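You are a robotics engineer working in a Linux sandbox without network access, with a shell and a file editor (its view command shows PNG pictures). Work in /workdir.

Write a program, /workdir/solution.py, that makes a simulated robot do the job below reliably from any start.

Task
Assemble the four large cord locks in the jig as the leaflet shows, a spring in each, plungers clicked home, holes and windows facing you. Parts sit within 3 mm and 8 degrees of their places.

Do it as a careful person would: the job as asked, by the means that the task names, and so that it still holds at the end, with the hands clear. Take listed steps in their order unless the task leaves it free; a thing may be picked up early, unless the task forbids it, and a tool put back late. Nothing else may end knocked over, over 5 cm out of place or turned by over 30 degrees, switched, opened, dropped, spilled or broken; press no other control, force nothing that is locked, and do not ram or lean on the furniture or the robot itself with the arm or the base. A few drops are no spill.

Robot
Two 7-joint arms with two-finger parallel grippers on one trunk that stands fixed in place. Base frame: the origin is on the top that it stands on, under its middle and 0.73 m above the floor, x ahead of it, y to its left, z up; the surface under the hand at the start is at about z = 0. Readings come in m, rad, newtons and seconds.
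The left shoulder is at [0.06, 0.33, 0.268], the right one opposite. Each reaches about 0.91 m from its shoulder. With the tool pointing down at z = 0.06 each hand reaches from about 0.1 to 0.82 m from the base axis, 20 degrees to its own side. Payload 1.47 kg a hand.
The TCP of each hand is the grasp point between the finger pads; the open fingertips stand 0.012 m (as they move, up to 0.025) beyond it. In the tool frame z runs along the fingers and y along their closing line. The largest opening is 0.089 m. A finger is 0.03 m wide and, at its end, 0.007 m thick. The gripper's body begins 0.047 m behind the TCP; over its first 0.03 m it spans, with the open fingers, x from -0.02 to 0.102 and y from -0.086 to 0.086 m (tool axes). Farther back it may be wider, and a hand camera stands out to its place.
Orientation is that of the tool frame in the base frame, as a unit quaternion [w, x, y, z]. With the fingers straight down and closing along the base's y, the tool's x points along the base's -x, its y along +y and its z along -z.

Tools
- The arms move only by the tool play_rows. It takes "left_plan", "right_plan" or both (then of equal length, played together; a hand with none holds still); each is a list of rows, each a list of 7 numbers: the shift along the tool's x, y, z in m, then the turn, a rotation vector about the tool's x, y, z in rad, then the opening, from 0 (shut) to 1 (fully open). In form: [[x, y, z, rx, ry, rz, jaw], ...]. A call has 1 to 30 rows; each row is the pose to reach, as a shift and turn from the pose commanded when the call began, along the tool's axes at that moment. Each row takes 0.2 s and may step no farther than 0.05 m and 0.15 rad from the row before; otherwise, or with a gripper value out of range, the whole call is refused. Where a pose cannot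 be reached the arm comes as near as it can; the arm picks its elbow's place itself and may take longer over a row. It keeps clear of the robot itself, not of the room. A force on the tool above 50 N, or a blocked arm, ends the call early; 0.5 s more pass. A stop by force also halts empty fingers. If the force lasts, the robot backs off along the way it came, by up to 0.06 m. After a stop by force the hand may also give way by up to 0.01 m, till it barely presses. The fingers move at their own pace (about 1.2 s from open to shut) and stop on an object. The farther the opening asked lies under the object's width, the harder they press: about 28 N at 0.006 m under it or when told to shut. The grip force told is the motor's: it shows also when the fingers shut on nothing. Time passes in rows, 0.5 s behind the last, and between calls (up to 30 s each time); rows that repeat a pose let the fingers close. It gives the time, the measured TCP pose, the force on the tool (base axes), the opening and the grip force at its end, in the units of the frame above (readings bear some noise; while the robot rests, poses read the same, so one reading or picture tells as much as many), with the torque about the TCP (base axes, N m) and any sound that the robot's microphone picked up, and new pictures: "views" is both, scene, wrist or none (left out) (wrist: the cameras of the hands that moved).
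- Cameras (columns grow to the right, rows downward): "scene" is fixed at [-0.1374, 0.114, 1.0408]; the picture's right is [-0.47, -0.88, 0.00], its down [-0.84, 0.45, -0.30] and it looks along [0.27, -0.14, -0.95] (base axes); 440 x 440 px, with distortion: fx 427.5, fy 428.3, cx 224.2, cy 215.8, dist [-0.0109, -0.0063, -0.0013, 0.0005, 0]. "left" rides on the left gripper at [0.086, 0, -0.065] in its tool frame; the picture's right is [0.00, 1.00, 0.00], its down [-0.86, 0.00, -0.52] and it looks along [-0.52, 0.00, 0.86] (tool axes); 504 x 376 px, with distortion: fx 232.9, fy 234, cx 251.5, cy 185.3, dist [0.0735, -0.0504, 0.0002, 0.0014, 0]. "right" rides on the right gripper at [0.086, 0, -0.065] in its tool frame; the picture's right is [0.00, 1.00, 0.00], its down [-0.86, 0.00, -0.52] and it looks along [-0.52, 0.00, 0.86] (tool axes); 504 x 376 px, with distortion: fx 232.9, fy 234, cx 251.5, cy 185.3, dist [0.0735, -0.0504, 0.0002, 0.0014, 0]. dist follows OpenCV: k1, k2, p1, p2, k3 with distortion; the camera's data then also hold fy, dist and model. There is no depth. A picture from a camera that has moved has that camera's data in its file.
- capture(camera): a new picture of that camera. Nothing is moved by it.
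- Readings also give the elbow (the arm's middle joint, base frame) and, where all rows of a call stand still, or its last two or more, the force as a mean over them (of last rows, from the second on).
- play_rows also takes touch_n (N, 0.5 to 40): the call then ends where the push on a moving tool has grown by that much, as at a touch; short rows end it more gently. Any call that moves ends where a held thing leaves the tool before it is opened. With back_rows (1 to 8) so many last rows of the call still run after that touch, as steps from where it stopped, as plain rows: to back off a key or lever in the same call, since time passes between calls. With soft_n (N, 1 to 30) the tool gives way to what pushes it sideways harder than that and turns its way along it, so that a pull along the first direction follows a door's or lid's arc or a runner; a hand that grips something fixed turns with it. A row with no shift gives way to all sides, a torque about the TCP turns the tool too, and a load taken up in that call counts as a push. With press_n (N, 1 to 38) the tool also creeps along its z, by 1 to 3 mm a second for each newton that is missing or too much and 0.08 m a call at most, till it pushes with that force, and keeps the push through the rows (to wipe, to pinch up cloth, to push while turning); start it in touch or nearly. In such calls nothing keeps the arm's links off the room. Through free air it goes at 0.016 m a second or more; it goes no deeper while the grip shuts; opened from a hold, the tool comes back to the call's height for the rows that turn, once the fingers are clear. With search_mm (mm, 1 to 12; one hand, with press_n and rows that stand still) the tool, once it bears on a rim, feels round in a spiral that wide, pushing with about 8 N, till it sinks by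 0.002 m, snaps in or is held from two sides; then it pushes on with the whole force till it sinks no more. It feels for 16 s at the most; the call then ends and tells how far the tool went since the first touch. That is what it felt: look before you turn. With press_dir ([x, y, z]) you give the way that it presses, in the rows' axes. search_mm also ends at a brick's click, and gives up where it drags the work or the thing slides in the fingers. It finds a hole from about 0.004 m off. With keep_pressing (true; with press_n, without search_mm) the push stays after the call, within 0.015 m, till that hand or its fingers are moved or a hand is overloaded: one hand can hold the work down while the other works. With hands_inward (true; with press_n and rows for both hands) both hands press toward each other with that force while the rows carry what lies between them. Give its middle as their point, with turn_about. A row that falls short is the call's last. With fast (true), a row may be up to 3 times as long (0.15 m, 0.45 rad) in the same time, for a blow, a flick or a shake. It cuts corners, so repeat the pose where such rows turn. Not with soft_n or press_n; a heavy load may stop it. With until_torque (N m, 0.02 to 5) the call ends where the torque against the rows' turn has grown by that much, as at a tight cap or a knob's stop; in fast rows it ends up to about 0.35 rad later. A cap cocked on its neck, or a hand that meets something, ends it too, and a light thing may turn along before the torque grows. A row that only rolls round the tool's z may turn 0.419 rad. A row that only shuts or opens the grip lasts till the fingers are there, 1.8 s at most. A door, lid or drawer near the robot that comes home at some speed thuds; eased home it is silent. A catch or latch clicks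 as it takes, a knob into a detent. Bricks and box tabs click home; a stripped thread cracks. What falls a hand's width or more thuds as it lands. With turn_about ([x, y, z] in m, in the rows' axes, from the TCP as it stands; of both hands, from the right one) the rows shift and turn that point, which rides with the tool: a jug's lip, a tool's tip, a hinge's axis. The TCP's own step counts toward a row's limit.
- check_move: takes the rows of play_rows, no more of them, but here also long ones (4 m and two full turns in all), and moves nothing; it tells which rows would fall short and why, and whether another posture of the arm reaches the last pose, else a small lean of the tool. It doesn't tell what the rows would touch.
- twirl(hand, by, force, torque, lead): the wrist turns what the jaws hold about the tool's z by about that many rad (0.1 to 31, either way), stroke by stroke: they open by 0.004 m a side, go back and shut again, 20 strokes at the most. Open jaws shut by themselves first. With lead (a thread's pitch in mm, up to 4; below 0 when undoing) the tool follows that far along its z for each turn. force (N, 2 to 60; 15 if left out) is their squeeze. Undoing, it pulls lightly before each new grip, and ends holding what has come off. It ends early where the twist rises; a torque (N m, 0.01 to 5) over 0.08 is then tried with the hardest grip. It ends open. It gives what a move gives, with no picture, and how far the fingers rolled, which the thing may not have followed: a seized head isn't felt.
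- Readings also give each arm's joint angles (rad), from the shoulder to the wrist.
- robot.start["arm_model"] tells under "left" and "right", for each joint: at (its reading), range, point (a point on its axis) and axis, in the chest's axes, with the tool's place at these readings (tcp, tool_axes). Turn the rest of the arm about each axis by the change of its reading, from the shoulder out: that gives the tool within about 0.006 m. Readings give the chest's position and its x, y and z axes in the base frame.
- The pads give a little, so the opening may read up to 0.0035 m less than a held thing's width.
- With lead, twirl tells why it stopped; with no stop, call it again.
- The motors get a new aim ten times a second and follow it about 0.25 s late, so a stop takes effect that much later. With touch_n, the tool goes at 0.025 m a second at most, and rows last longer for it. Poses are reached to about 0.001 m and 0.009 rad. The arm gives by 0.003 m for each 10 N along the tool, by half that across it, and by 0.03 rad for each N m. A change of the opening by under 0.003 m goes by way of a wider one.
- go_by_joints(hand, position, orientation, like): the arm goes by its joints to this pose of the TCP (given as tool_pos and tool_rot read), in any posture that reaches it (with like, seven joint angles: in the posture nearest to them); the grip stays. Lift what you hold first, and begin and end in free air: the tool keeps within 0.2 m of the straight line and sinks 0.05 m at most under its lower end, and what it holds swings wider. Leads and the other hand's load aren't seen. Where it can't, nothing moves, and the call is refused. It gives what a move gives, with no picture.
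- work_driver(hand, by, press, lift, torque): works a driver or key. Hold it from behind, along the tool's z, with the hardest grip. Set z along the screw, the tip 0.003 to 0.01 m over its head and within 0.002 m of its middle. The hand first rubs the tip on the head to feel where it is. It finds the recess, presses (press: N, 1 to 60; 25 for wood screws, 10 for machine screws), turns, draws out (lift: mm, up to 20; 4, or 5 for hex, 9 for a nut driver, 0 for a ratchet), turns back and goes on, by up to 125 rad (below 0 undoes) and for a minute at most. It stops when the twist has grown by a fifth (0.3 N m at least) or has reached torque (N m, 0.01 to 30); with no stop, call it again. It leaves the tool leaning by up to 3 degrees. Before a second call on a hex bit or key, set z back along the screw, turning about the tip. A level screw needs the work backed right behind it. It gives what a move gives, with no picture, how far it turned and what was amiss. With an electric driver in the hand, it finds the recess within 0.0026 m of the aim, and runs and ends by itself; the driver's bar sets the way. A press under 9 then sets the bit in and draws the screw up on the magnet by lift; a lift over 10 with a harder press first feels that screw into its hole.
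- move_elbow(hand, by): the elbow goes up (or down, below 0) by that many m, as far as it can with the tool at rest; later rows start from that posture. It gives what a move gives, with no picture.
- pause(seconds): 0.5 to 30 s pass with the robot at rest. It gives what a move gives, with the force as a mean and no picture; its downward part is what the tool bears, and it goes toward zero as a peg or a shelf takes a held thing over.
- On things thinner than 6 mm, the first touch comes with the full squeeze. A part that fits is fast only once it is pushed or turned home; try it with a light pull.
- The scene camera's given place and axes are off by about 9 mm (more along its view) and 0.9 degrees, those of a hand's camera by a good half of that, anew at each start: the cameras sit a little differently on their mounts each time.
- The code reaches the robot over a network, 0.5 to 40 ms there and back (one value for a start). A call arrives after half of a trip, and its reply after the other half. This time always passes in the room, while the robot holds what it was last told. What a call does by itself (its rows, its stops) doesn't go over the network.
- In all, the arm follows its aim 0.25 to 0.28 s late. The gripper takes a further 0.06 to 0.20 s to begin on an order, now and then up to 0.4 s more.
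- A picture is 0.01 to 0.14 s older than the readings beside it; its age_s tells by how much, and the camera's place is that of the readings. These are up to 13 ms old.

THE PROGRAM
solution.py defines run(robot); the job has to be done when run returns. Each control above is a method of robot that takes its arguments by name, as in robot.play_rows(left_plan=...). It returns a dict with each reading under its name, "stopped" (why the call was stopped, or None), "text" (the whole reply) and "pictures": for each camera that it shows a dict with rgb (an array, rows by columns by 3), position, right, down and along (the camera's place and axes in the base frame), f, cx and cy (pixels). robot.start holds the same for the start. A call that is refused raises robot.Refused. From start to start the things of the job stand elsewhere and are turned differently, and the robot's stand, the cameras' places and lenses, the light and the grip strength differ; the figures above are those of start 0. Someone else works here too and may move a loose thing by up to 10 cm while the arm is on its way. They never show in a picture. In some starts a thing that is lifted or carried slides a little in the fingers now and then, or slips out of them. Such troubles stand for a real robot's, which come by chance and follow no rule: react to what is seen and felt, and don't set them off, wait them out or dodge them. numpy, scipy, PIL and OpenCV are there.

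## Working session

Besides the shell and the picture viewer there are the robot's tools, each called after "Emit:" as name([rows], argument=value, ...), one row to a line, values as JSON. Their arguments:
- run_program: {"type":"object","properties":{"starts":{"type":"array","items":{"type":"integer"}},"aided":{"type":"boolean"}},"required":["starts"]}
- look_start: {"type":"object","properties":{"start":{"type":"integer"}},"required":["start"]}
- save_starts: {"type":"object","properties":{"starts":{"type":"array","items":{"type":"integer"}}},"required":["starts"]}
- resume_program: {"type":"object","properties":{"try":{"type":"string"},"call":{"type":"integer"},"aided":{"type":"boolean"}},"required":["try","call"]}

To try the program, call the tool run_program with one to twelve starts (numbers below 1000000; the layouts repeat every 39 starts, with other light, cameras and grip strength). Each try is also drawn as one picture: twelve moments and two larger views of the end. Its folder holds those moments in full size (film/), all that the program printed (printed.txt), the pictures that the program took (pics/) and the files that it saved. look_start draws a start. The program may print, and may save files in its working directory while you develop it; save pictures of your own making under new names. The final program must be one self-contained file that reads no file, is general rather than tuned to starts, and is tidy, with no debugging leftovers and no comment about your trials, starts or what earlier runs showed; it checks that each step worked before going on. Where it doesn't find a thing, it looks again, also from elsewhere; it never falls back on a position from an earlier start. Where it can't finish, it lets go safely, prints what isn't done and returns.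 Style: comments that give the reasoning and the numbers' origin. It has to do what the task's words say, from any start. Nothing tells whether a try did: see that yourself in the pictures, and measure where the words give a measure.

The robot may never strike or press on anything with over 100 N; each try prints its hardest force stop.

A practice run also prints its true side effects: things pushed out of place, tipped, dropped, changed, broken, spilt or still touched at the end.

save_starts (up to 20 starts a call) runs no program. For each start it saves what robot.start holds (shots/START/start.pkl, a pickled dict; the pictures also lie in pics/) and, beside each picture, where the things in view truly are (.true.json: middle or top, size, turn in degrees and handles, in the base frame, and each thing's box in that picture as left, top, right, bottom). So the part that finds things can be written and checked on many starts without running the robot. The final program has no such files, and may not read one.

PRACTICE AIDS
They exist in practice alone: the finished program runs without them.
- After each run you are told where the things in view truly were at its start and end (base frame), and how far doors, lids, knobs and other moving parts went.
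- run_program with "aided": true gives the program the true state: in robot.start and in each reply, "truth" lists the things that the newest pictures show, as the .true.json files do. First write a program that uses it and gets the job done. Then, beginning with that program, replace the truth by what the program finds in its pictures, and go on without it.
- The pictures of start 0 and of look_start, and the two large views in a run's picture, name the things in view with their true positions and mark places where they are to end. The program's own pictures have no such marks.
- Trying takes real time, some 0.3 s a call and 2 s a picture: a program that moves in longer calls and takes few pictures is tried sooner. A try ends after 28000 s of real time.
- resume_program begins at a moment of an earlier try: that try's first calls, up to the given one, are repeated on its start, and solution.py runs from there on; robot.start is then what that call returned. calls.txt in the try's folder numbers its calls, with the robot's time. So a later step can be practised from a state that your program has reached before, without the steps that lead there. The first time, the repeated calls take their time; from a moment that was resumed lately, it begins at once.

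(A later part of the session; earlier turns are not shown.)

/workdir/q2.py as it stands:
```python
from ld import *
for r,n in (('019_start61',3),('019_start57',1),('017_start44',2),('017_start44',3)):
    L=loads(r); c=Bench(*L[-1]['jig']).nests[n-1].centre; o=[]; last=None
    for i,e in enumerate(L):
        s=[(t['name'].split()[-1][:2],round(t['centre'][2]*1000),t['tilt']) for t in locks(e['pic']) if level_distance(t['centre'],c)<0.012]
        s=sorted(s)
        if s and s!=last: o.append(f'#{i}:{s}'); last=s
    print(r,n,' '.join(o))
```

```bash
cd /workdir; ls; wc -l src/*.py; cat /tmp/q2.py; cat f2.py | head -60
```

```text
b1.out
b1.py
b2.py
b3.py
b4.py
base.py
bel.pkl
bores.pkl
build.py
c1.py
c2.py
c3.py
c4.py
c5.py
cal.pkl
cal0.npy
col.pkl
cr.py
d1.py
d2.py
dev
e1.py
ends.pkl
ev.py
ex.py
f1.py
f2.py
f3.py
f4.py
f5.py
feat.pkl
g1.py
g2.py
g3.py
g4.py
g5.py
g6.py
h1.py
h2.py
holes.pkl
id.pkl
j1.py
j2.py
j3.py
j4.py
j5.py
jigs.pkl
k1.py
k10.py
k11.py
k12.py
k13.py
k14.py
k15.py
k16.py
k2.py
k3.py
k4.py
k5.py
k6.py
k7.py
k8.py
k9.py
kinds.pkl
lay.py
lay2.py
ld.py
lying.pkl
m1.py
m10.py
m11.py
m2.py
m3.py
m4.py
m5.py
m6.py
m7.py
m8.py
m9.py
meas.pkl
mont.py
n1.py
n10.py
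n11.py
n12.py
n13.py
n14.py
n2.py
n3.py
n4.py
n5.py
n6.py
n7.py
n8.py
n9.py
off.py
old
p1.py
p2.py
p3.py
p4.py
p5.py
p6.py
p7.py
pics
pl.pkl
post.pkl
q1.py
q10.py
q2.py
q3.py
q4.py
q5.py
q6.py
q7.py
q8.py
q9.py
rings.pkl
rings2.pkl
runs
s1.py
s10.py
s11.py
s12.py
s13.py
s14.py
s15.py
s16.py
s17.py
s18.py
s19.py
s2.py
s20.py
s3.py
s4.py
s5.py
s6.py
s7.py
s8.py
s9.py
shots
sight.pkl
solution.py
src
start0
su.py
t1.py
t2.py
t3.py
t4.py
t5.py
tr.py
trace.txt
v
why.py
    93 src/a_geometry.py
    75 src/b_shapes.py
   110 src/c_camera.py
    49 src/d_outline.py
   110 src/d_part.py
    65 src/d_vision.py
    61 src/d_zcal.py
   162 src/e_bench.py
   242 src/e_see.py
   119 src/e_study.py
    53 src/e_tell.py
   215 src/f_arm.py
   118 src/g_move.py
   224 src/h_find.py
   207 src/i_handle.py
   230 src/j_job.py
  2133 total
import sys; sys.path.insert(0,'/workdir')
from f2 import *
j=job_from('031_start171',0); b=j.bench; a=j.main
for n in b.nests: n.expect(SHELL); n.expect(SPRING)
n=b.nests[3]; p=replace(n.part_in_place(SHELL),centre=np.array([.2659,.2964,.026]),hole=heading(3*DEG))
for way in np.arange(0,180,30)*DEG:
    g=j.jig_grasps(p,n,way); print(len(g.poses),g.poses[:2].round(3))
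poses,cost=j.grasp_options(p,j.yaws_round(p),[0,6,11,15],PAD_OFFSETS); r=j.room(a,poses,0.036,p)
for pit in (0,6,11,15):
    m=(np.abs(poses[:,4]/DEG-pit)<1)&(r>0.0025); print(pit,sorted(set((wrap(poses[m,3])/DEG).round())))
from f1 import *
def job_from(run,upto=20):
    L=loads(run); s=int(run.split('start')[1])%39
    r=R(); r.start=pickle.load(open(f'shots/{s}/start.pkl','rb')); j=Job(r); c,y=L[-1]['jig']
    j.bench=Bench(c,y); j.arms.sort(key=lambda a:level_distance(a.base,c)); j.cells=np.zeros((0,3)); j.unseen=np.zeros(0)
    for e in L[:upto]:
        for t in locks(e['pic']):
            k=K[t['name'].split()[-1]]; j.bench.add(Part(k,np.array(t['centre']),hole=None if k is SPRING else heading((t['yaw']+90)*DEG),belief=50))
    return j
if __name__=='__main__':
  j=job_from('030_start142'); b=j.bench
  print(b.centre,b.yaw/DEG,j.main.side)
  for p in b.parts:
    loc=b.to_jig(p.centre)
    if p.kind is SPRING and abs(loc[0])<0.05 and abs(loc[1])<0.13:
        print(p.centre,loc)
        for a in j.arms:
            g=j.relay_grasps(a,p).poses; print(a.side,len(g))
            for q in g[:10]:
                l=(p.spot(0.011)-q[:3])@tool_axes(q)
                print((q[:3]*1000).round(1),(q[3:]/DEG).round(),'local',(l*1000).round(1),'tip',round(fingertip(0.007)*1000,1),'room',(j.room(a,q[None],0.015,p)*1000).round(1),(j.room(a,q[None],0.007,p)*1000).round(1))
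```

```bash
cd /workdir; cat src/i_handle.py
```

```text
# ---------------------------------------------------------------- picking up and setting down

GRASP_ROOM = 8 * MM           # opening beyond a part's width: several times the error of aim
FLATTEST_PITCH = -72 * DEG    # any flatter, and the plug on the hand would meet the bench before a held part does
PAD_HALF_WIDTH = 15 * MM
PAD_OFFSETS = np.array([0, 3, -3, 6, -6, 9, -9, 11, -11, 12.5, -12.5, 13.5, -13.5]) * MM
END_HOLD = 6 * MM             # so much of a lying part is between the pads when it is stood up
# A plunger's cap is not quite round: with the hand at these angles to its window it measures 0.4 mm less
# than with the hand along it. Held by a corner between two such facets, it may roll onto one of them.
CAP_FACETS = np.array([12, -12, 36, -36]) * DEG


@dataclass
class Grasps:
    poses: np.ndarray  # the best first
    cost: float        # of the best
    width: float       # the most that the part can measure between the fingers


class Handler(Finder):
    def __init__(self, robot):
        super().__init__(robot)
        self.failed_grasps = np.zeros((0, 5))

    def grasp_options(self, part, yaws, pitches, offsets):
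        """Poses for all combinations, with the gripped spot that far along the pads; and what each costs."""
        kind = part.kind
        yaw, pitch, offset = grid(yaws, np.array(pitches) * DEG, offsets).T
        tip = fingertip(2 * kind.radius)
        local = np.c_[offset, 0 * offset, np.full(len(yaw), tip - kind.grip_depth)]
        poses = raised(poses_holding(part.grip_spot, local, yaw, pitch), 2 * kind.radius, part.ground + 0.3 * MM)
        on_pads = dot(part.grip_spot - poses[:, :3], tool_axes(poses)[..., 2]) < tip - 1 * MM  # leaning may lift them off
        return poses[on_pads], (np.abs(offset) / (2 * MM) + np.abs(pitch) / (8 * DEG))[on_pads]

    def ranked(self, arm, part, poses, cost, width, least_room):
        room = np.minimum(self.room(arm, poses, width + GRASP_ROOM, part), self.room(arm, poses, 2 * part.kind.radius, part))
        failures = ((level_distance(poses[:, None], self.failed_grasps) < 0.02)
                    & (np.abs(wrap(poses[:, 3:4] - self.failed_grasps[:, 3], np.pi)) < 25 * DEG)).sum(1)
        cost = (cost + arm.effort(poses) / 10 + 3 * np.maximum(4 - room / MM, 0) + 10 * failures
                + 2 * ~self.in_sight(raised(poses, width, part.ground + LOOK_HEIGHT), width, part))[room >= least_room]
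        return Grasps(poses[room >= least_room][np.argsort(cost)], cost.min(initial=np.inf), width)

    def yaws_round(self, part):
        """All round from the hole's direction, and square to the jig for parts that stand close to it."""
        first = bearing(part.axis if part.hole is None else part.hole)
        return np.r_[first + np.arange(36) * 10 * DEG, self.bench.yaw + np.arange(4) * 90 * DEG]

    def jig_grasps(self, part, nest, facing=None):
        """Grasps of an upright part with which the main hand can also put it into that nest.

        The hand is turned along the part's hole, or along `facing`, as nearly as there is room for.
        """
        yaws = bearing(part.hole) + np.r_[CAP_FACETS, CAP_FACETS + np.pi] if part.kind is PLUNGER else self.yaws_round(part)
        poses, cost = self.grasp_options(part, yaws, [0, 6, 11, 15], PAD_OFFSETS)
        pitch = poses[:, 4]
        askew = 0 * cost if part.hole is None else wrap(poses[:, 3] - bearing(part.hole), np.pi)
        local = ((part.centre - poses[:, :3])[:, None] @ tool_axes(poses))[:, 0]
        over = at_height(nest.centre, SHELL_TOP + part.kind.height / 2 - (8 * MM if part.kind is SHELL else 0))
        good = np.any([self.room(self.main, poses_holding(over, local, self.bench.yaw + askew + way, pitch), 0.036) > 2 * MM
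                       for way in (0, np.pi)], axis=0)
        good &= np.abs(askew) < 61 * DEG  # pads on a shell's holes would twist it
        if part.kind is SHELL:  # it drops into the nest by as much as the pads reach below its middle
            drop = part.centre[2] - hand_corners(poses, 2 * SHELL.radius)[..., 2].min(1)
            good &= (np.abs(local[:, 0]) < 6.5 * MM) & (drop < 8.2 * MM)
            cost += drop / MM
        if part.floor != NEST_FLOOR:  # a loose part is rather moved first than put in with more lean than the nest calls for
            good &= pitch < pitch[good].min(initial=np.inf) + 7 * DEG
        cost += np.abs(askew if facing is None else wrap(poses[:, 3] - facing, np.pi)) / (10 * DEG) + pitch / (4 * DEG)
        return self.ranked(self.main, part, poses[good], cost[good], 2 * part.kind.radius, 2.5 * MM)

    def righting_grasps(self, part):
        """Grasps with the part's top towards the camera, so that laying the hand flat stands the part up."""
        kind, yaws = part.kind, self.yaws_round(part)
        if part.tilt < 150 * DEG:
            yaws = bearing(part.axis) + np.array([np.pi, 0] if kind is SPRING else [np.pi])
        if kind is SHELL or not part.lying:
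            poses, cost = self.grasp_options(part, yaws, [25, 15, 0], [0.0])
            cost = -cost
        else:  # only its top end is between the pads, at the corner that will be lowest
            poses, cost = self.grasp_options(part, yaws, [0], [-PAD_HALF_WIDTH + END_HOLD - kind.height / 2])
        return self.ranked(self.main, part, poses, cost, 2 * kind.radius, 1.5 * MM)

    def relay_grasps(self, arm, part):
        """Any grasp that will do for moving the part into the open as it is."""
        lying = part.lying and part.kind is not SHELL
        poses, cost = self.grasp_options(part, self.yaws_round(part), [0, 7, 15, 25, 33, -20, -35], PAD_OFFSETS)
        along = part.axis if lying else part.hole
        askew = 0 * cost if along is None else np.abs(wrap(poses[:, 3] - bearing(along), np.pi))
        width = np.hypot(2 * part.kind.radius, lying * part.kind.height)
        return self.ranked(arm, part, poses, cost + askew / (10 * DEG), width, 0.7 * MM)

    def hover(self, arm, part, grasps):
        """Go to just above the first of the grasps that is in reach; returns it, or None."""
        if not len(grasps.poses):
            return None
        opening = grasps.width + GRASP_ROOM
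        hovers = raised(grasps.poses, opening, part.ground + LOOK_HEIGHT)
        tight = self.bench.clearance(hovers, opening) < 5 * MM
        hovers[tight] = raised(hovers[tight], opening, CLEAR_HEIGHT)
        chosen = self.travel(arm, hovers, opening, below=grasps.poses)
        return None if chosen is None else grasps.poses[chosen]

    @staticmethod
    def edge_in(arm, part, grasp):
        """Next to a wall the fingers come down with the part at the pads' very edge. Feel sideways for a better hold."""
        beside = (part.grip_spot - grasp[:3]) @ tool_axes(grasp)[:, 0]
        if PAD_HALF_WIDTH - 3 * MM < abs(beside) < PAD_HALF_WIDTH:
            lacking = abs(beside) - (PAD_HALF_WIDTH - 4 * MM)
            arm.straight(shifted(grasp, -np.sign(beside) * lacking * heading(grasp[3])), touch_n=GENTLE_TOUCH)

    def grip(self, arm, part, grasps, study=None):
        """Shut the fingers on the part, after another look from just above if it has a study. False if it is out of reach."""
        grasp = self.hover(arm, part, grasps)
        if grasp is None:
            return False
        if study:
            scene = self.scene(arm, part.floor)
            # This look counts most, since the arm's errors are the same here as at the grip.
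            if scene.shows(part) and not (study.add(scene, 4.0) and study.part.agrees_with(part)):
                self.failed_grasps = np.vstack([self.failed_grasps, grasp])  # the background may be to blame
                self.bench.forget(part)
                self.lost_near(part.centre)
                raise Setback(f"the {part} is not where it was")
            grasp, part = shifted(grasp, study.part.centre - part.centre), study.part
        met = arm.feel_for(grasp) > 2.5 * MM
        if not met:
            self.edge_in(arm, part, grasp)
            arm.set_jaw(part.kind.squeeze_to)
        if met or not arm.grips or not 2 * part.kind.radius - 3.5 * MM < arm.opening < grasps.width + 1.5 * MM:
            self.failed_grasps = np.vstack([self.failed_grasps, grasp])
            arm.set_jaw(grasps.width + GRASP_ROOM)
            raise Setback(f"the fingers {'met something beside' if met else 'got no proper hold of'} the {part}")
        arm.grip_pitch = grasp[4]
        arm.held = replace(part.moved(-arm.place @ arm.axes, arm.axes.T), floor=0.0)
        arm.held.centre[1] = 0  # the fingers centre it between them
        return True

    def pick(self, arm, study, grasps):
        if not self.grip(arm, study.part, grasps, study):
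            return False
        self.bench.take_out(study.part)
        arm.lift()
        return True

    def let_go(self, arm):
        """Open a little and draw back. Returns the part, placed where the hand had it."""
        part, arm.held = arm.held.moved(arm.place, arm.axes), None
        arm.set_jaw(arm.opening + GRASP_ROOM)
        arm.lift()
        return part

    def free_spots(self):
        """Places on the bench where the main hand can take a part from any side."""
        bench = self.bench
        spots = bench.from_jig(grid(np.arange(-0.22, 0.11, 0.02), np.arange(-0.32, 0.33, 0.02), [0.0]))
        reach = level_distance(spots, self.main.base)
        free = bench.is_open_bench(spots, 0.035) & (reach > 0.25) & (reach < 0.6) & (level_distance(spots, np.zeros(3)) > 0.17)
        free &= level_distance(spots, self.arms[1].base) > 0.25
        for place in [part.centre for part in bench.parts if part.belief > 0] + list(self.cells[(self.unseen >= 1) & (self.floors == 0)]):
            free &= level_distance(spots, place) > 0.04
        return spots[free]

    def set_down(self, arm, pitch):
        """Put the held part on a free spot other than the one that it came from, with the hand at this pitch."""
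        held, spots = arm.held, self.free_spots()
        spots = spots[level_distance(spots, arm.place) > 0.03]
        height = Part.resting(held.kind, tool_axes(np.r_[0, 0, 0, 0, pitch]) @ held.axis).centre
        spot, yaw = grid(np.arange(len(spots)), arm.pose[3] + np.arange(36) * 10 * DEG).T
        poses = raised(poses_holding(spots[spot.astype(int)] + height, held.centre, yaw, pitch), arm.opening, 0.5 * MM)
        # A hand that lies flat must not lie where the map ends.
        poses = poses[self.stands_well(arm, poses) & (self.bench.beyond_area(poses[:, :3] - 0.13 * tool_axes(poses)[..., 2]) < -0.03)]
        off_easy_reach = np.abs(level_distance(poses, self.main.base) - 0.38)
        poses = poses[np.argsort(arm.effort(poses) + level_distance(poses, arm.place) / 0.02 + off_easy_reach / 0.015)][:1000]
        poses = poses[self.room(arm, poses, arm.opening + GRASP_ROOM) > 6 * MM]
        chosen = self.travel(arm, raised(poses, arm.opening, arm.clear_height), below=poses, look=False)
        if chosen is None:
            raise Setback("there is no free spot in reach")
        arm.feel_for(poses[chosen])
        self.bench.add(self.let_go(arm))

    def survey(self):
        """Look at all that has not been seen, or may have changed: a spot is free only if it has been seen to be."""
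        while self.look_somewhere_new(self.main):
            pass

    def move_into_open(self, study):
        """Put a part on a free spot, standing it up on the way if there is room for that grasp."""
        part = study.part
        self.survey()
        if not part.upright and self.pick(self.main, study, self.righting_grasps(part)):
            return self.set_down(self.main, max(self.main.grip_pitch - part.tilt, FLATTEST_PITCH))
        grasps = {arm: self.relay_grasps(arm, part) for arm in self.arms}
        for arm in sorted(self.arms, key=lambda arm: grasps[arm].cost + 3 * (arm is not self.main)):
            if self.pick(arm, study, grasps[arm]):
                return self.set_down(arm, arm.grip_pitch)
        raise Setback(f"the {part} cannot be gripped where it is")

    def fetch(self, kind, nest):
        """End with such a part upright in the main hand."""
        for _ in range(5):
            study = self.find(kind, nest.part_in_place(kind).colour)
            if study.part.upright and study.suffices and self.pick(self.main, study, self.jig_grasps(study.part, nest)):
                return
            self.move_into_open(study)
        raise Setback(f"the {study.part} will not stand up")
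```

```bash
cd /workdir; cat src/a_geometry.py src/b_shapes.py src/e_bench.py
```

```text
import contextlib
import itertools
from dataclasses import dataclass, field, replace

import cv2
import numpy as np
from scipy import ndimage
from scipy.spatial.transform import Rotation

MM = 0.001
DEG = np.pi / 180
UP = np.array([0.0, 0.0, 1.0])


# ---------------------------------------------------------------- geometry

def turn(rotation_vector):
    return Rotation.from_rotvec(rotation_vector).as_matrix()


def turn_vector(matrix):
    return Rotation.from_matrix(matrix).as_rotvec()


def unit(v):
    return v / np.maximum(np.linalg.norm(v, axis=-1, keepdims=True), 1e-15)


def heading(angle):
    """Level unit vector(s) at this angle from the base's x."""
    return np.stack([np.cos(angle), np.sin(angle), np.zeros_like(angle, dtype=float)], -1)


def dot(a, b):
    return (a * b).sum(-1)


def angle_between(a, b):
    return np.arccos(np.clip(dot(unit(a), unit(b)), -1, 1))


def bearing(v):
    return np.arctan2(v[..., 1], v[..., 0])


def wrap(angle, period=2 * np.pi):
    return (angle + period / 2) % period - period / 2


def at_height(point, z):
    return np.asarray(point) * [1, 1, 0] + z * UP


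def level_distance(a, b):
    return np.linalg.norm(np.asarray(a)[..., :2] - np.asarray(b)[..., :2], axis=-1)


def grid(*axes):
    """All combinations of the axes' values, one to a row."""
    return np.stack(np.meshgrid(*axes, indexing="ij"), -1).reshape(-1, len(axes))


# A pose of the hand is [x, y, z, yaw, pitch]: the fingers point down and the camera looks along
# `yaw`; `pitch` swings the fingertips that way, so that the hand leans towards its camera.

def tool_axes(pose):
    yaw, pitch = pose[..., 3], pose[..., 4, None]
    ahead, cos, sin = heading(yaw), np.cos(pitch), np.sin(pitch)
    return np.stack([-cos * ahead - sin * UP, heading(yaw + np.pi / 2), sin * ahead - cos * UP], -1)


def pose_of(place, axes):
    yaw = bearing(axes[:, 1]) - np.pi / 2
    return np.r_[place, yaw, np.arctan2(axes[:, 2] @ heading(yaw), -axes[2, 2])]


def shifted(pose, shift):
    return pose + np.concatenate([shift, np.zeros(shift.shape[:-1] + (2,))], -1)


def poses_holding(point, local, yaw, pitch):
    """The poses with these yaws and pitches that have the tool-frame point `local` at `point`."""
    yaw, pitch = np.broadcast_arrays(yaw, pitch)
    poses = np.stack([0 * yaw, 0 * yaw, 0 * yaw, yaw, pitch], -1)
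    return shifted(poses, point - (tool_axes(poses) @ local[..., None])[..., 0])


def crosses_boxes(origin, points, boxes):
    """Does the line from `origin` to each point pass right through one of the (low, high) boxes?"""
    way = (points - origin)[..., None, :] + 1e-12
    first, second = (boxes[:, 0] - origin[..., None, :]) / way, (boxes[:, 1] - origin[..., None, :]) / way
    enters, leaves = np.minimum(first, second).max(-1), np.maximum(first, second).min(-1)
    return ((enters < leaves) & (leaves > 0) & (leaves < 1)).any(-1)


# ---------------------------------------------------------------- sizes

@dataclass(frozen=True)
class Kind:
    name: str
    radius: float
    height: float
    grip_height: float  # of the spot that is gripped, above the foot
    grip_depth: float   # how far that spot lies inside the fingertips
    squeeze_to: float   # the opening asked: 4 mm under the width presses with about 15 N


# Sizes were measured in pictures of the parts. Springs and plungers are held by their top ends,
# because the fingers cannot follow them into the shell.
SHELL = Kind("shell", 14 * MM, 22 * MM, 11 * MM, 4 * MM, 23 * MM)
SPRING = Kind("spring", 3.5 * MM, 14 * MM, 11 * MM, 3.5 * MM, 4 * MM)
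PLUNGER = Kind("plunger", 7 * MM, 19 * MM, 16.5 * MM, 4 * MM, 10 * MM)
SHELL_FLAT = 8.7 * MM  # radius of the flats at a shell's foot and top

# The jig's frame: x from its labelled front to its back, y to the left, z up from the bench.
JIG_SIZE = np.array([56, 216, 24]) * MM
TAB_SIZE = np.array([24, 22, 9]) * MM  # at each end, with the head of its bolt
NEST_PITCH = 50 * MM
NEST_RADIUS = 15 * MM
LOCK_COLOURS = ("black", "beige", "black", "beige")  # left to right, as leaflet and labels say
FOOT_IN_JIG = {SHELL: 15 * MM, SPRING: 17 * MM, PLUNGER: 27 * MM}  # heights in a finished lock, in the leaflet's order
NEST_FLOOR, JIG_TOP = FOOT_IN_JIG[SHELL], JIG_SIZE[2]
SHELL_TOP = NEST_FLOOR + SHELL.height

# The yellow spring block lies behind the jig and parallel to it.
BLOCK_SIZE = np.array([30, 136, 12]) * MM
BLOCK_BEHIND_JIG, BLOCK_TOP = 95 * MM, BLOCK_SIZE[2]

# The robot: each arm stands under its shoulder, the camera pole at the origin.
ARM_BASES = {"left": np.array([0.06, 0.33, 0.0]), "right": np.array([0.06, -0.33, 0.0])}
ARM_FOOT_RADIUS = 0.063
POLE_FOOT_RADIUS = 0.05
UPPER_ARM, FOREARM, LINK_RADIUS = 0.2977, 0.3512, 0.055  # lengths as in robot.start["arm_model"]
MAX_OPENING = 0.0888
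FINGER_BOXES = 6  # the first so many of hand_boxes()


def fingertip(opening):
    """How far the fingertips stand beyond the TCP: they swing on 55 mm links, 12 to 25 mm out."""
    return 0.012 + 0.055 * (np.sqrt(1 - (opening / 0.11 - 0.1625) ** 2) - 0.7643)


def hand_boxes(opening):
    """The hand as (low, high) boxes in the tool frame, from the robot's description and pictures."""
    face, tip, linkage = opening / 2, fingertip(opening), 0.055 + 0.35 * opening
    finger = np.array([[[-0.016, face, tip - 0.014], [0.016, face + 0.0075, tip]],
                       [[-0.016, face, tip - 0.040], [0.016, face + 0.014, tip - 0.013]],
                       [[-0.017, face, -0.050], [0.017, face + 0.025, tip - 0.038]]])
    other_finger = np.sort(finger * [1, -1, 1], axis=1)
    body = np.array([[[-0.012, -linkage, -0.090], [0.012, linkage, -0.047]],
                     [[-0.035, -0.055, -0.155], [0.035, 0.055, -0.055]],
                     [[-0.045, -0.045, -0.300], [0.045, 0.045, -0.155]],   # wrist
                     [[-0.056, -0.020, -0.125], [0.075, 0.020, -0.078]],   # plug and camera bracket
                     [[0.075, -0.016, -0.097], [0.110, 0.016, -0.061]]])   # camera
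    return np.concatenate([finger, other_finger, body])


def hand_corners(poses, opening):
    boxes = hand_boxes(opening)
    corners = np.concatenate([grid(*box.T) for box in boxes])
    return poses[..., None, :3] + corners @ np.swapaxes(tool_axes(poses), -1, -2)


def raised(poses, opening, height):
    """These poses drawn back along the tool (or up, if it lies flat) until nothing of the hand is below `height`."""
    lacking = np.maximum(height - hand_corners(poses, opening)[..., 2].min(-1), 0)
    along = np.where(np.abs(poses[..., 4:]) < 45 * DEG, tool_axes(poses)[..., 2], -UP)
    return shifted(poses, along * (lacking / along[..., 2])[..., None])


# ---------------------------------------------------------------- the map of the bench

@dataclass(eq=False)
class Nest:
    number: int
    colour: str
    centre: np.ndarray
    parts: dict = field(default_factory=dict)    # what is in it, or may be, by kind
    unchecked: set = field(default_factory=set)  # the kinds of these that no picture has yet shown in place

    def part_in_place(self, kind):
        centre = at_height(self.centre, FOOT_IN_JIG[kind] + kind.height / 2)
        return Part(kind, centre, belief=1.0, floor=FOOT_IN_JIG[kind], tone=1.0 if self.colour == "beige" else -1.0)

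    def expect(self, kind):
        self.parts[kind] = self.part_in_place(kind)
        self.unchecked.add(kind)

    def has(self, kind):
        return kind in self.parts and kind not in self.unchecked


class Bench:
    """Where the jig, the parts and the obstacles are. Obstacles are kept as balls (x, y, z, r)."""

    # The leaflet stands 0.16 m or more behind the jig, leaning back by 1 in 2. Cartons and spools
    # begin 0.26 m behind the jig, and all of it is lower than 0.29 m. Then comes the wall; another
    # one stands at the right end of the bench.
    LEAFLET_FOOT, LEAFLET_HALF_WIDTH, LEAFLET_SLOPE = 0.16, 0.215, 0.5
    STOCK_FRONT, STOCK_HEIGHT, WALL, SIDE_WALL = 0.26, 0.29, 0.39, -1.1
    # The lock parts are set out in this area; a stray may be 0.1 m beyond it. To the right of it
    # lie the buckles of the next station.
    AREA_FRONT, AREA_RIGHT, AREA_LEFT, STRAY = -0.25, -0.365, 0.37, 0.1

    def __init__(self, centre, yaw):
        self.parts = []
        self.leaflet_foot = self.LEAFLET_FOOT
        self.nests = [Nest(i + 1, colour, centre) for i, colour in enumerate(LOCK_COLOURS)]
        self.place_jig(centre, yaw)

    def place_jig(self, centre, yaw):
        self.centre, self.yaw, self.axes = centre, yaw, turn(yaw * UP)
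        for i, nest in enumerate(self.nests):
            nest.centre = self.from_jig([0, (1.5 - i) * NEST_PITCH, 0])

    def from_jig(self, points):
        return self.centre + np.asarray(points) @ self.axes.T

    def to_jig(self, points):
        return (points - self.centre) @ self.axes

    def add(self, part):
        """Enter a part in place of whatever was thought to be there."""
        self.forget(part)
        self.parts.append(part)
        ahead, left, _ = self.to_jig(part.centre)
        if abs(left) < self.LEAFLET_HALF_WIDTH and part.belief >= CERTAIN:  # a part that is in sight is not under the leaflet
            self.leaflet_foot = max(self.leaflet_foot, min(ahead + 0.025, 0.2))

    def forget(self, part):
        self.parts = [other for other in self.parts if not other.overlaps(part)]

    def take_out(self, part):
        """A hand has taken the part, from the bench or from a nest."""
        self.forget(part)
        for nest in self.nests:
            if part.kind in nest.parts and part.overlaps(nest.parts[part.kind]):
                del nest.parts[part.kind]

    def fixed_balls(self, ground):
        """The top at the height `ground` is left out: grasps keep off it as they keep off the bench."""
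        def slab(size, ahead=0.0, left=0.0):
            x, y = (np.linspace(-s / 2, s / 2, int(s / 0.004) + 2) for s in size[:2])
            return grid(x + ahead, y + left, [size[2]], [0.0])

        tab_middle = (JIG_SIZE[1] + TAB_SIZE[1]) / 2
        leaflet = grid([0.0], np.linspace(-1, 1, 22) * (self.LEAFLET_HALF_WIDTH - 0.01),
                       np.arange(0.04, 0.275, 0.02), [0.01])
        leaflet[:, 0] = self.leaflet_foot + 0.011 + self.LEAFLET_SLOPE * leaflet[:, 2]
        balls = np.concatenate([slab(JIG_SIZE), slab(TAB_SIZE, left=tab_middle), slab(TAB_SIZE, left=-tab_middle),
                                slab(BLOCK_SIZE, ahead=BLOCK_BEHIND_JIG), leaflet])
        balls = np.c_[self.from_jig(balls[:, :3]), balls[:, 3]][balls[:, 2] != ground]
        heights = np.arange(0.0, 0.3, 0.02)
        columns = [grid(base[:1], base[1:2], heights, [0.052]) for base in ARM_BASES.values()]
        flanges = [np.c_[base + 0.056 * heading(np.arange(40) * 9 * DEG) + 0.004 * UP, np.full(40, 0.008)]
                   for base in ARM_BASES.values()]
        pole = [grid([0.0], [0.0], heights, [0.025]), [[0, 0, 0, POLE_FOOT_RADIUS]],
                grid([0.03, 0.045, 0.06], [-0.014, 0, 0.014], [0.1], [0.016])]  # with its plate
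        return np.concatenate([balls, *columns, *flanges, *pole])

    def distance_from_walls(self, points):
        ahead, left, _ = np.moveaxis(self.to_jig(points), -1, 0)
        return np.minimum(self.WALL - ahead, left - self.SIDE_WALL)

    def distance_from_room(self, points):
        """From the stock and the walls."""
        ahead, _, height = np.moveaxis(self.to_jig(points), -1, 0)
        return np.minimum(np.maximum(self.STOCK_FRONT - ahead, height - self.STOCK_HEIGHT), self.distance_from_walls(points))

    def clearance(self, poses, opening, ignoring=None):
        """The hand's distance from the nearest obstacle at each pose, counted up to 20 mm."""
        parts = self.parts + [part for nest in self.nests for part in nest.parts.values()]
        balls = np.concatenate([self.fixed_balls(ignoring.ground if ignoring else 0.0)]
                               + [part.balls() for part in parts
                                  if part.belief > 0 and not (ignoring and part.overlaps(ignoring))])
        corners, axes, limit = hand_corners(poses, opening), tool_axes(poses), 0.02
        gap = np.minimum(self.distance_from_room(corners).min(1), np.where(corners[..., 2].min(1) > 0, limit, -limit))
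        for (low, high), box in zip(hand_boxes(opening), np.split(corners, corners.shape[1] // 8, axis=1)):
            reach = limit + balls[:, 3:]
            near = balls[((balls[:, :3] > box.min((0, 1)) - reach) & (balls[:, :3] < box.max((0, 1)) + reach)).all(1)]
            if len(near):
                inside = (near[:, :3] - poses[:, None, :3]) @ axes
                outside = np.linalg.norm(inside - np.clip(inside, low, high), axis=-1)
                gap = np.minimum(gap, (outside - near[:, 3]).min(1))
        return gap

    def lock_boxes(self):
        """What stands in the nests, as (low, high) boxes in the jig's frame."""
        square = np.array([[-1, -1, 0], [1, 1, 0]]) * SHELL.radius
        return [self.to_jig(nest.centre) + square + np.outer([0, 1], UP) * max(FOOT_IN_JIG[kind] + kind.height for kind in nest.parts)
                for nest in self.nests if nest.parts]

    def hides(self, camera, points):
        """Is the jig, a lock in it, the block or the robot in the line of sight?"""
        box = np.array([[-0.5, -0.5, 0], [0.5, 0.5, 1]])
        jig = np.array([box * JIG_SIZE, box * BLOCK_SIZE + [BLOCK_BEHIND_JIG, 0, 0], *self.lock_boxes()])
        robot = [[base - [0.05, 0.05, 0], base + [0.05, 0.05, 0.3]] for base in ARM_BASES.values()]
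        robot += [[[-0.04, -0.04, 0], [0.04, 0.04, 0.1]], [[-0.1, -0.03, 0.09], [0.075, 0.03, 0.11]]]
        return (crosses_boxes(self.to_jig(camera), self.to_jig(points), jig)
                | crosses_boxes(camera, points, np.array(robot)))

    def beyond_area(self, points):
        """How far outside the area of the lock parts; below zero inside."""
        ahead, left, _ = np.moveaxis(self.to_jig(points), -1, 0)
        return np.max([self.AREA_FRONT - ahead, self.AREA_RIGHT - left, left - self.AREA_LEFT], axis=0)

    def is_open_bench(self, points, margin=0.0):
        """Could a loose part be here, this far from the jig, the block, the leaflet and the robot?"""
        ahead, left, _ = np.moveaxis(np.abs(self.to_jig(points)), -1, 0)
        behind = self.to_jig(points)[..., 0]
        taken = (ahead < JIG_SIZE[0] / 2 + margin) & (left < JIG_SIZE[1] / 2 + margin)
        taken |= (ahead < TAB_SIZE[0] / 2 + margin) & (left < JIG_SIZE[1] / 2 + TAB_SIZE[1] + margin)
        taken |= (np.abs(behind - BLOCK_BEHIND_JIG) < BLOCK_SIZE[0] / 2 + margin) & (left < BLOCK_SIZE[1] / 2 + margin)
        taken |= behind > np.where(left < self.LEAFLET_HALF_WIDTH, 0.19, self.STOCK_FRONT) - margin
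        taken |= level_distance(points, np.zeros(3)) < POLE_FOOT_RADIUS + margin
        for base in ARM_BASES.values():
            taken |= level_distance(points, base) < ARM_FOOT_RADIUS + margin
        return ~taken & (self.beyond_area(points) < self.STRAY)

    def has_floor(self, points, floor, margin=0.0):
        """Could a loose part rest here at this height: on the bench, on the block, on the jig or in a nest?"""
        if floor == 0:
            return self.is_open_bench(points, margin)
        local = self.to_jig(points)
        from_nests = np.min([level_distance(points, nest.centre) for nest in self.nests], axis=0)
        if floor == NEST_FLOOR:
            return from_nests < 6 * MM
        if floor == BLOCK_TOP:
            return (np.abs(local - [BLOCK_BEHIND_JIG, 0, 0])[..., :2] < BLOCK_SIZE[:2] / 2).all(-1)
        return (np.abs(local)[..., :2] < JIG_SIZE[:2] / 2).all(-1) & (from_nests > NEST_RADIUS)
```

```bash
cd /workdir; cat src/f_arm.py src/g_move.py
```

```text
# ---------------------------------------------------------------- moving an arm

class Setback(Exception):
    """A step did not work out; it may be tried again."""


class OutOfSight(Setback):
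    """No camera can be brought close to the part."""


class DeadEnd(Setback):
    """Trying again would not help."""


CLEAR_HEIGHT = 0.056  # 10 mm above a finished lock, the tallest thing in the work area
LOOK_HEIGHT = 0.031   # the fingertips pass over the jig and over any loose part
HIGH = 0.33           # the fingertips pass over the leaflet and the stock
HIGH_RADIUS = 0.425   # with the hand that high and this far from the base, the elbow is right over the shoulder
HANG = 0.012          # no part stands out farther from the fingers
ROW_SHIFT, ROW_TURN = 0.045, 0.14  # just under the limits for one row
CARRY_SHIFT = 0.025                # slower with a part, so that one that slips out does not roll far
GENTLE_TOUCH = 3.5                 # N; the force reading's noise is about 0.7 N


class Arm:
    """One arm. Rows are relative to the pose last commanded, so that pose is kept here."""

    def __init__(self, robot, side):
        self.robot, self.side, self.base = robot, side, ARM_BASES[side]
        model = robot.start["arm_model"][side]
        self.swing_sense = np.sign(model["axis"][0][2])
        self.roll_sense = -np.sign(np.dot(model["axis"][6], model["tool_axes"][2]))
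        # The TCP reads about 1 mm off, always the same way. The camera's place shows how, if it is on its usual seat.
        self.bias = at_height(View(robot.start["pictures"][side]).tool_place - robot.start[f"{side}_tool_pos"], 0)
        self.bias *= np.linalg.norm(self.bias) < 1.7 * MM
        self.mount = None          # the camera's mounting error, once it has been measured
        self.held = None           # the part in the fingers, in the tool frame
        self.grip_pitch = 0.0      # the hand's pitch when it took that part
        self.note(robot.start)
        self.jaw = min(self.opening, MAX_OPENING)
        self.take_measured_pose()

    def note(self, reply):
        self.reply = reply
        self.place = reply[f"{self.side}_tool_pos"] + self.bias
        self.axes = Rotation.from_quat(np.roll(reply[f"{self.side}_tool_rot"], -1)).as_matrix()
        self.opening, self.joints = reply[f"{self.side}_opening"], np.array(reply[f"{self.side}_joint angles"])

    def take_measured_pose(self):
        """After a stop the robot commands the pose that it has come to."""
        self.pose = pose_of(self.place, self.axes)
        middle = bearing(self.place - self.base) + np.pi + self.roll_sense * self.joints[6]
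        self.pose[3] = middle + wrap(self.pose[3] - middle)
        self.aim_axes, self.trim = self.axes, np.zeros(3)

    @property
    def grips(self):
        """Do the fingers press on something? They are never told to shut on each other."""
        return self.reply[f"{self.side}_grip_force"] > 1.5

    @property
    def clear_height(self):
        return CLEAR_HEIGHT + (HANG if self.held else 0)

    def unwrapped(self, poses):
        """The wrist cannot turn the camera past the side of the arm's own base: count yaw from there."""
        azimuth = bearing(poses[..., :3] - self.base)
        poses = poses.copy()
        poses[..., 3] = azimuth + (poses[..., 3] - azimuth) % (2 * np.pi)
        return poses

    def posture(self, poses):
        """For the arm with its elbow straight up: the elbow, the wrist, and whether it is at ease there.

        Close to a joint's limit, or with the wrist straight, the robot would swing its elbow far out
        and down, or flip its wrist. check_move has the last word on reach.
        """
        axes = tool_axes(poses)
        along, shoulder = axes[..., 2], self.base + 0.268 * UP
        offset = heading(bearing(poses[:, :3] - self.base))
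        for _ in range(6):  # the tool's axis passes 76 mm beside the wrist, on the side to which the forearm points
            wrist = poses[:, :3] - 0.247 * along - 0.076 * unit(offset)
            span, out = np.linalg.norm(wrist - shoulder, axis=1), heading(bearing(wrist - shoulder))
            slope = (np.arcsin((wrist - shoulder)[:, 2] / span)
                     - np.arccos(np.clip((span ** 2 + FOREARM ** 2 - UPPER_ARM ** 2) / (2 * span * FOREARM), -1, 1)))
            to_wrist, roll_axis = (np.cos(s)[:, None] * out + np.sin(s)[:, None] * UP for s in (slope, slope - 12.8 * DEG))
            offset = roll_axis - dot(roll_axis, along)[:, None] * along
        twist, bend = angle_between(np.cross(UP, out), np.cross(roll_axis, along)), angle_between(roll_axis, along)  # joints 5, 6
        at_ease = ((span > 0.145) & (span < 0.635) & (wrist[:, 2] > 0.08) & (out[:, 0] > -0.9)
                   & (twist < np.minimum(bend + 42 * DEG, 100 * DEG)) & (np.abs(bend - 95 * DEG) < 75 * DEG)
                   & (angle_between(offset, axes[..., 0]) < 165 * DEG))  # joint 7
        return wrist - FOREARM * to_wrist, wrist, at_ease

    def raise_elbow(self, slack=0.05):
        """The elbow sinks sideways from move to move, unless it is put back now and then."""
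        elbow, _, at_ease = self.posture(self.pose[None])
        if at_ease[0] and level_distance(elbow[0], self.reply[f"{self.side}_elbow"]) > slack:
            self.note(self.robot.move_elbow(hand=self.side, by=0.3))

    @property
    def wound_up(self):
        """Joints 1 and 3 wind up against each other as the elbow passes over the shoulder; or the wrist has flipped."""
        return abs(self.joints[2]) > 100 * DEG or abs(self.joints[4]) > 125 * DEG

    def take_plain_posture(self):
        """With the hand high and upright and the elbow over the shoulder. The angles are those of the robot at rest."""
        azimuth = bearing(self.place - self.base)
        like = [self.swing_sense * azimuth, 0, 0, 2.0, 0, 1.25, self.roll_sense * wrap(self.pose[3] - azimuth - np.pi)]
        with contextlib.suppress(self.robot.Refused):
            self.note(self.robot.go_by_joints(hand=self.side, position=self.reply[f"{self.side}_tool_pos"],
                                              orientation=self.reply[f"{self.side}_tool_rot"], like=like))
            self.take_measured_pose()

    def effort(self, poses):
        """Roughly the number of rows that it takes to get to these poses."""
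        change = self.unwrapped(poses) - self.pose
        return np.maximum(np.linalg.norm(change[:, :3], axis=1) / ROW_SHIFT,
                          np.linalg.norm(change[:, 3:], axis=1) / ROW_TURN)

    # Paths are arrays of poses, one to a row.

    def leg(self, start, end, swing=False):
        """A straight leg, or one that swings round the base. It ends gently: a hard stop overshoots by 3 mm."""
        ends = np.array([start, end])
        length = np.linalg.norm(end[:3] - start[:3])
        if swing:
            radius, azimuth = level_distance(ends, self.base), bearing(ends[:, :3] - self.base)
            ends[:, 0], ends[:, 1] = radius, azimuth
            length = np.linalg.norm((ends[1, :3] - ends[0, :3]) * [1, radius.max(), 1])
        rows = max(length / (CARRY_SHIFT if self.held else ROW_SHIFT), np.linalg.norm(end[3:] - start[3:]) / ROW_TURN)
        if rows < 1e-4:
            return np.zeros((0, 5))
        steps = np.r_[0.4, np.ones(int(np.ceil(max(rows - 1.4, 0)))), 0.55, 0.28, 0.12, 0.05]
        path = ends[0] + (np.cumsum(steps) / steps.sum())[:, None] * (ends[1] - ends[0])
        if swing:
            path[:, :2] = (self.base + path[:, :1] * heading(path[:, 1]))[:, :2]
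        return path

    def plan(self, path):
        shifts = (path[:, :3] - self.pose[:3]) @ self.aim_axes
        turns = turn_vector(self.aim_axes.T @ tool_axes(path))
        for i in range(1, len(turns)):  # past half a turn, keep counting the same way round
            if np.linalg.norm(turns[i] - turns[i - 1]) > np.pi:
                turns[i] -= 2 * np.pi * unit(turns[i])
        return {f"{self.side}_plan": np.c_[shifts, turns, np.full(len(path), self.jaw / MAX_OPENING)].tolist()}

    def can_follow(self, path):
        sparse = path[np.unique(np.linspace(0, len(path) - 1, 30).round().astype(int))]
        return "every row is in reach" in self.robot.check_move(**self.plan(sparse))

    def follow(self, path, look=False, **options):
        """Play the path, with a picture at its end if asked; False if it was stopped or fell short."""
        pieces = np.array_split(path, -(-len(path) // 30))
        for piece in pieces:
            views = "wrist" if look and piece is pieces[-1] else "none"
            self.note(self.robot.play_rows(**self.plan(piece), views=views, **options))
            self.pose, self.aim_axes = piece[-1].copy(), tool_axes(piece[-1])
            astray = (np.linalg.norm(self.place - self.pose[:3]) > 8 * MM
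                      or np.linalg.norm(turn_vector(self.axes.T @ self.aim_axes)) > 3 * DEG)
            if self.reply["stopped"] or astray:
                self.take_measured_pose()
            if self.held and not self.grips:
                raise Setback(f"the {self.held} slipped out of the fingers")
            if self.reply["stopped"] or astray:
                return False
        return True

    def straight(self, goal, **options):
        """A short straight move. With touch_n the robot goes slowly by itself, so it needs no easing."""
        goal = shifted(goal, self.trim)
        goal[3] = self.pose[3] + wrap(goal[3] - self.pose[3])
        if "touch_n" in options:
            rows = max(np.linalg.norm(goal[:3] - self.pose[:3]) / 0.005, np.linalg.norm(goal[3:] - self.pose[3:]) / ROW_TURN)
            return self.follow(np.linspace(self.pose, goal, int(rows) + 2)[1:], **options)
        return self.follow(np.array([*self.leg(self.pose, goal), goal]), **options)

    def feel_for(self, goal):
        """Go down to `goal` or to a touch; tell how far above the goal that ended.

        The force reading has spikes and a move may end short, so an early end counts only the second time.
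        """
        for _ in range(2):
            untouched = self.straight(goal, touch_n=GENTLE_TOUCH)
            if self.place[2] < goal[2] + 1.5 * MM:
                break
            if untouched:
                self.learn_trim()
        return self.place[2] - goal[2]

    def learn_trim(self):
        """A move ends about 0.5 mm off at random; what goes beyond that stays, and can be aimed off."""
        error = self.pose[:3] - self.trim - self.place
        self.trim = self.trim + error * np.maximum(0.3, 1 - 0.7 * MM / (np.abs(error) + 1e-9))

    def set_jaw(self, opening, look=False):
        self.jaw = min(opening, MAX_OPENING)
        self.follow(self.pose[None], look)

    def lift(self):
        """Get clear of all that stands on the bench; tell whether the hand rose."""
        before, goal = self.pose[2], raised(self.pose, self.jaw, self.clear_height)
        if goal[2] > before + 1 * MM:
            self.follow(np.array([*self.leg(self.pose, goal), goal]))
        return self.pose[2] > before + 1 * MM

    def view(self):
        """The picture that came with the last move, or else a new one."""
        if self.side not in self.reply["pictures"]:
            self.follow(self.pose[None], look=True)
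        view = View(self.reply["pictures"][self.side], self.mount, self.opening, self.place)
        if self.mount is None:
            self.mount = calibrate([view])
        return view


class Mover:
    """Gets either hand about the bench, with the other one out of its way."""

    def __init__(self, robot):
        self.robot = robot
        self.arms = [Arm(robot, side) for side in ARM_BASES]  # once the jig is found, the nearer one is first
        self.bench = None

    @property
    def main(self):
        return self.arms[0]

    def stands_well(self, arm, poses):
        """At which of these poses is the arm at ease, and clear of the stock, the walls and the rest of the robot?"""
        elbow, wrist, at_ease = arm.posture(poses)
        clear = self.bench.distance_from_room(np.linspace(elbow, wrist, 4)).min(0) > LINK_RADIUS
        # Where the hand leans, the robot swings the elbow out to that side.
        swung = elbow - 0.3 * at_height(tool_axes(poses)[..., 2], 0)
        clear &= self.bench.distance_from_walls(swung) > 0.12
        # check_move refuses to bring the forearm closer than this to the pole or to the other arm.
        forearm = np.linspace(arm.base, wrist, 12)
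        clear &= level_distance(forearm, np.zeros(3)).min(0) > 0.11
        return at_ease & clear & (level_distance(forearm, arm.base * [1, -1, 1]).min(0) > 0.15)

    def room(self, arm, poses, opening, ignoring=None):
        """The hand's clearance at each pose; below zero where the arm cannot stand well."""
        room, possible = np.full(len(poses), -1.0), np.flatnonzero(self.stands_well(arm, poses))
        for first in range(0, len(possible), 200):  # in batches, to keep the arrays small
            batch = possible[first:first + 200]
            room[batch] = self.bench.clearance(poses[batch], opening, ignoring)
        return room

    def route(self, arm, goal, opening):
        """A path to `goal` that is clear of obstacles, or None: up, across (by way of a detour), down."""
        start, end = raised(np.array([arm.pose, goal]), opening, arm.clear_height)
        if arm.effort(goal[None])[0] < 1:
            start, end = arm.pose, goal
        margin = min(8 * MM, self.bench.clearance(np.array([start, end]), opening).min() - 1 * MM)

        azimuths = bearing(np.array([start, end])[:, :3] - arm.base)
        options = grid([0.25, 0.32, 0.39, 0.46], np.linspace(azimuths.min() - 0.4, azimuths.max() + 0.4, 7),
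                       [max(start[2], end[2]), HIGH], np.linspace(start[3], end[3], 3), [0.0])
        vias = np.c_[(arm.base + options[:, :1] * heading(options[:, 1]))[:, :2], options[:, 2:]]
        vias = vias[np.abs(vias[:, 3] - options[:, 1] - np.pi) < np.pi - 20 * DEG]
        detour = np.linalg.norm(vias[:, :3] - start[:3], axis=1) + np.linalg.norm(vias[:, :3] - end[:3], axis=1)
        for stops in itertools.chain([[start, end]], ([start, via, end] for via in vias[np.argsort(detour)])):
            across = np.concatenate([arm.leg(a, b, swing=True) for a, b in zip(stops, stops[1:])] + [[end]])
            between = np.concatenate([across, (across[1:] + across[:-1]) / 2])
            awkward = ~self.stands_well(arm, across)
            if awkward[np.argmin(awkward):].sum() <= 1 and self.bench.clearance(between, opening).min() >= margin:
                return np.concatenate([arm.leg(arm.pose, start), across, arm.leg(end, goal)])
        return None

    def travel(self, arm, goals, opening=None, below=None, look=True):
        """Go to the first of the goals that is in reach (with its pose `below`); tell which, or None."""
        if not len(goals):
            return None
        for other in self.arms:
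            if other is not arm:
                self.park(other)
        if arm.wound_up and not arm.held:
            self.unwind(arm)
        return self.move(arm, goals, opening, below, look)

    def move(self, arm, goals, opening=None, below=None, look=False):
        opening = arm.jaw if opening is None else opening
        refused = np.zeros((0, 5))
        arm.raise_elbow()
        for i, goal in enumerate(arm.unwrapped(goals)):
            if (np.abs(refused - goal) < [0.025, 0.025, 0.025, 25 * DEG, 5 * DEG]).all(1).any():
                continue
            path = self.route(arm, goal, max(opening, arm.opening))
            if path is not None:
                beyond = [] if below is None else [np.r_[below[i, :3], goal[3:]]]
                if arm.can_follow(np.array([*path, *beyond, goal])):
                    arm.jaw, arm.trim = opening, np.zeros(3)
                    self.play(arm, np.array([*path, goal]), look)
                    arm.learn_trim()
                    return i
            refused = np.vstack([refused, goal])
            if len(refused) == 3 and arm.lift():  # the trouble may be the way out, not the goals
                return self.move(arm, goals, opening, below, look)
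            if len(refused) >= 10:
                break
        return None

    def play(self, arm, path, look):
        """An elbow that is long enough to swing against a wall is put back every four rows."""
        near_wall = self.bench.distance_from_walls(arm.base) < UPPER_ARM + LINK_RADIUS
        pieces = np.array_split(path, -(-len(path) // 4) if near_wall else 1)
        for piece in pieces:
            if not arm.follow(piece, look and piece is pieces[-1]):
                raise Setback(f"the {arm.side} arm was stopped on its way")
            if piece is not pieces[-1]:
                arm.raise_elbow(slack=0.03)

    def move_high(self, arm, azimuths, heights=(HIGH,)):
        options = grid(azimuths * DEG, heights, np.arange(12) * 30 * DEG)
        places = arm.base + HIGH_RADIUS * heading(options[:, 0]) + options[:, 1:2] * UP
        goals = np.c_[places, options[:, 2], np.zeros(len(options))]
        goals = goals[self.room(arm, goals, arm.opening) > 15 * MM]
        return self.move(arm, goals[np.argsort(arm.effort(goals) + 50 * (HIGH - goals[:, 2]))]) is not None

    def unwind(self, arm):
        """A wrist that flips back swings the hand out by up to 0.2 m, so this is done well away from the walls."""
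        azimuths = np.arange(-60, 61, 15)
        if self.move_high(arm, azimuths[self.bench.distance_from_walls(arm.base + HIGH_RADIUS * heading(azimuths * DEG)) > 0.25]):
            arm.raise_elbow()
            arm.take_plain_posture()

    def park(self, arm):
        """High up and well to its own side, where it is out of the other arm's way."""
        outward = np.sign(arm.base[1])
        if outward * arm.place[1] < 0.5 or arm.place[2] < 0.24:
            if not self.move_high(arm, outward * np.array([45, 60, 75]), [HIGH, 0.25]):
                self.move_high(arm, outward * np.array([25, 35]), [HIGH, 0.25])
```

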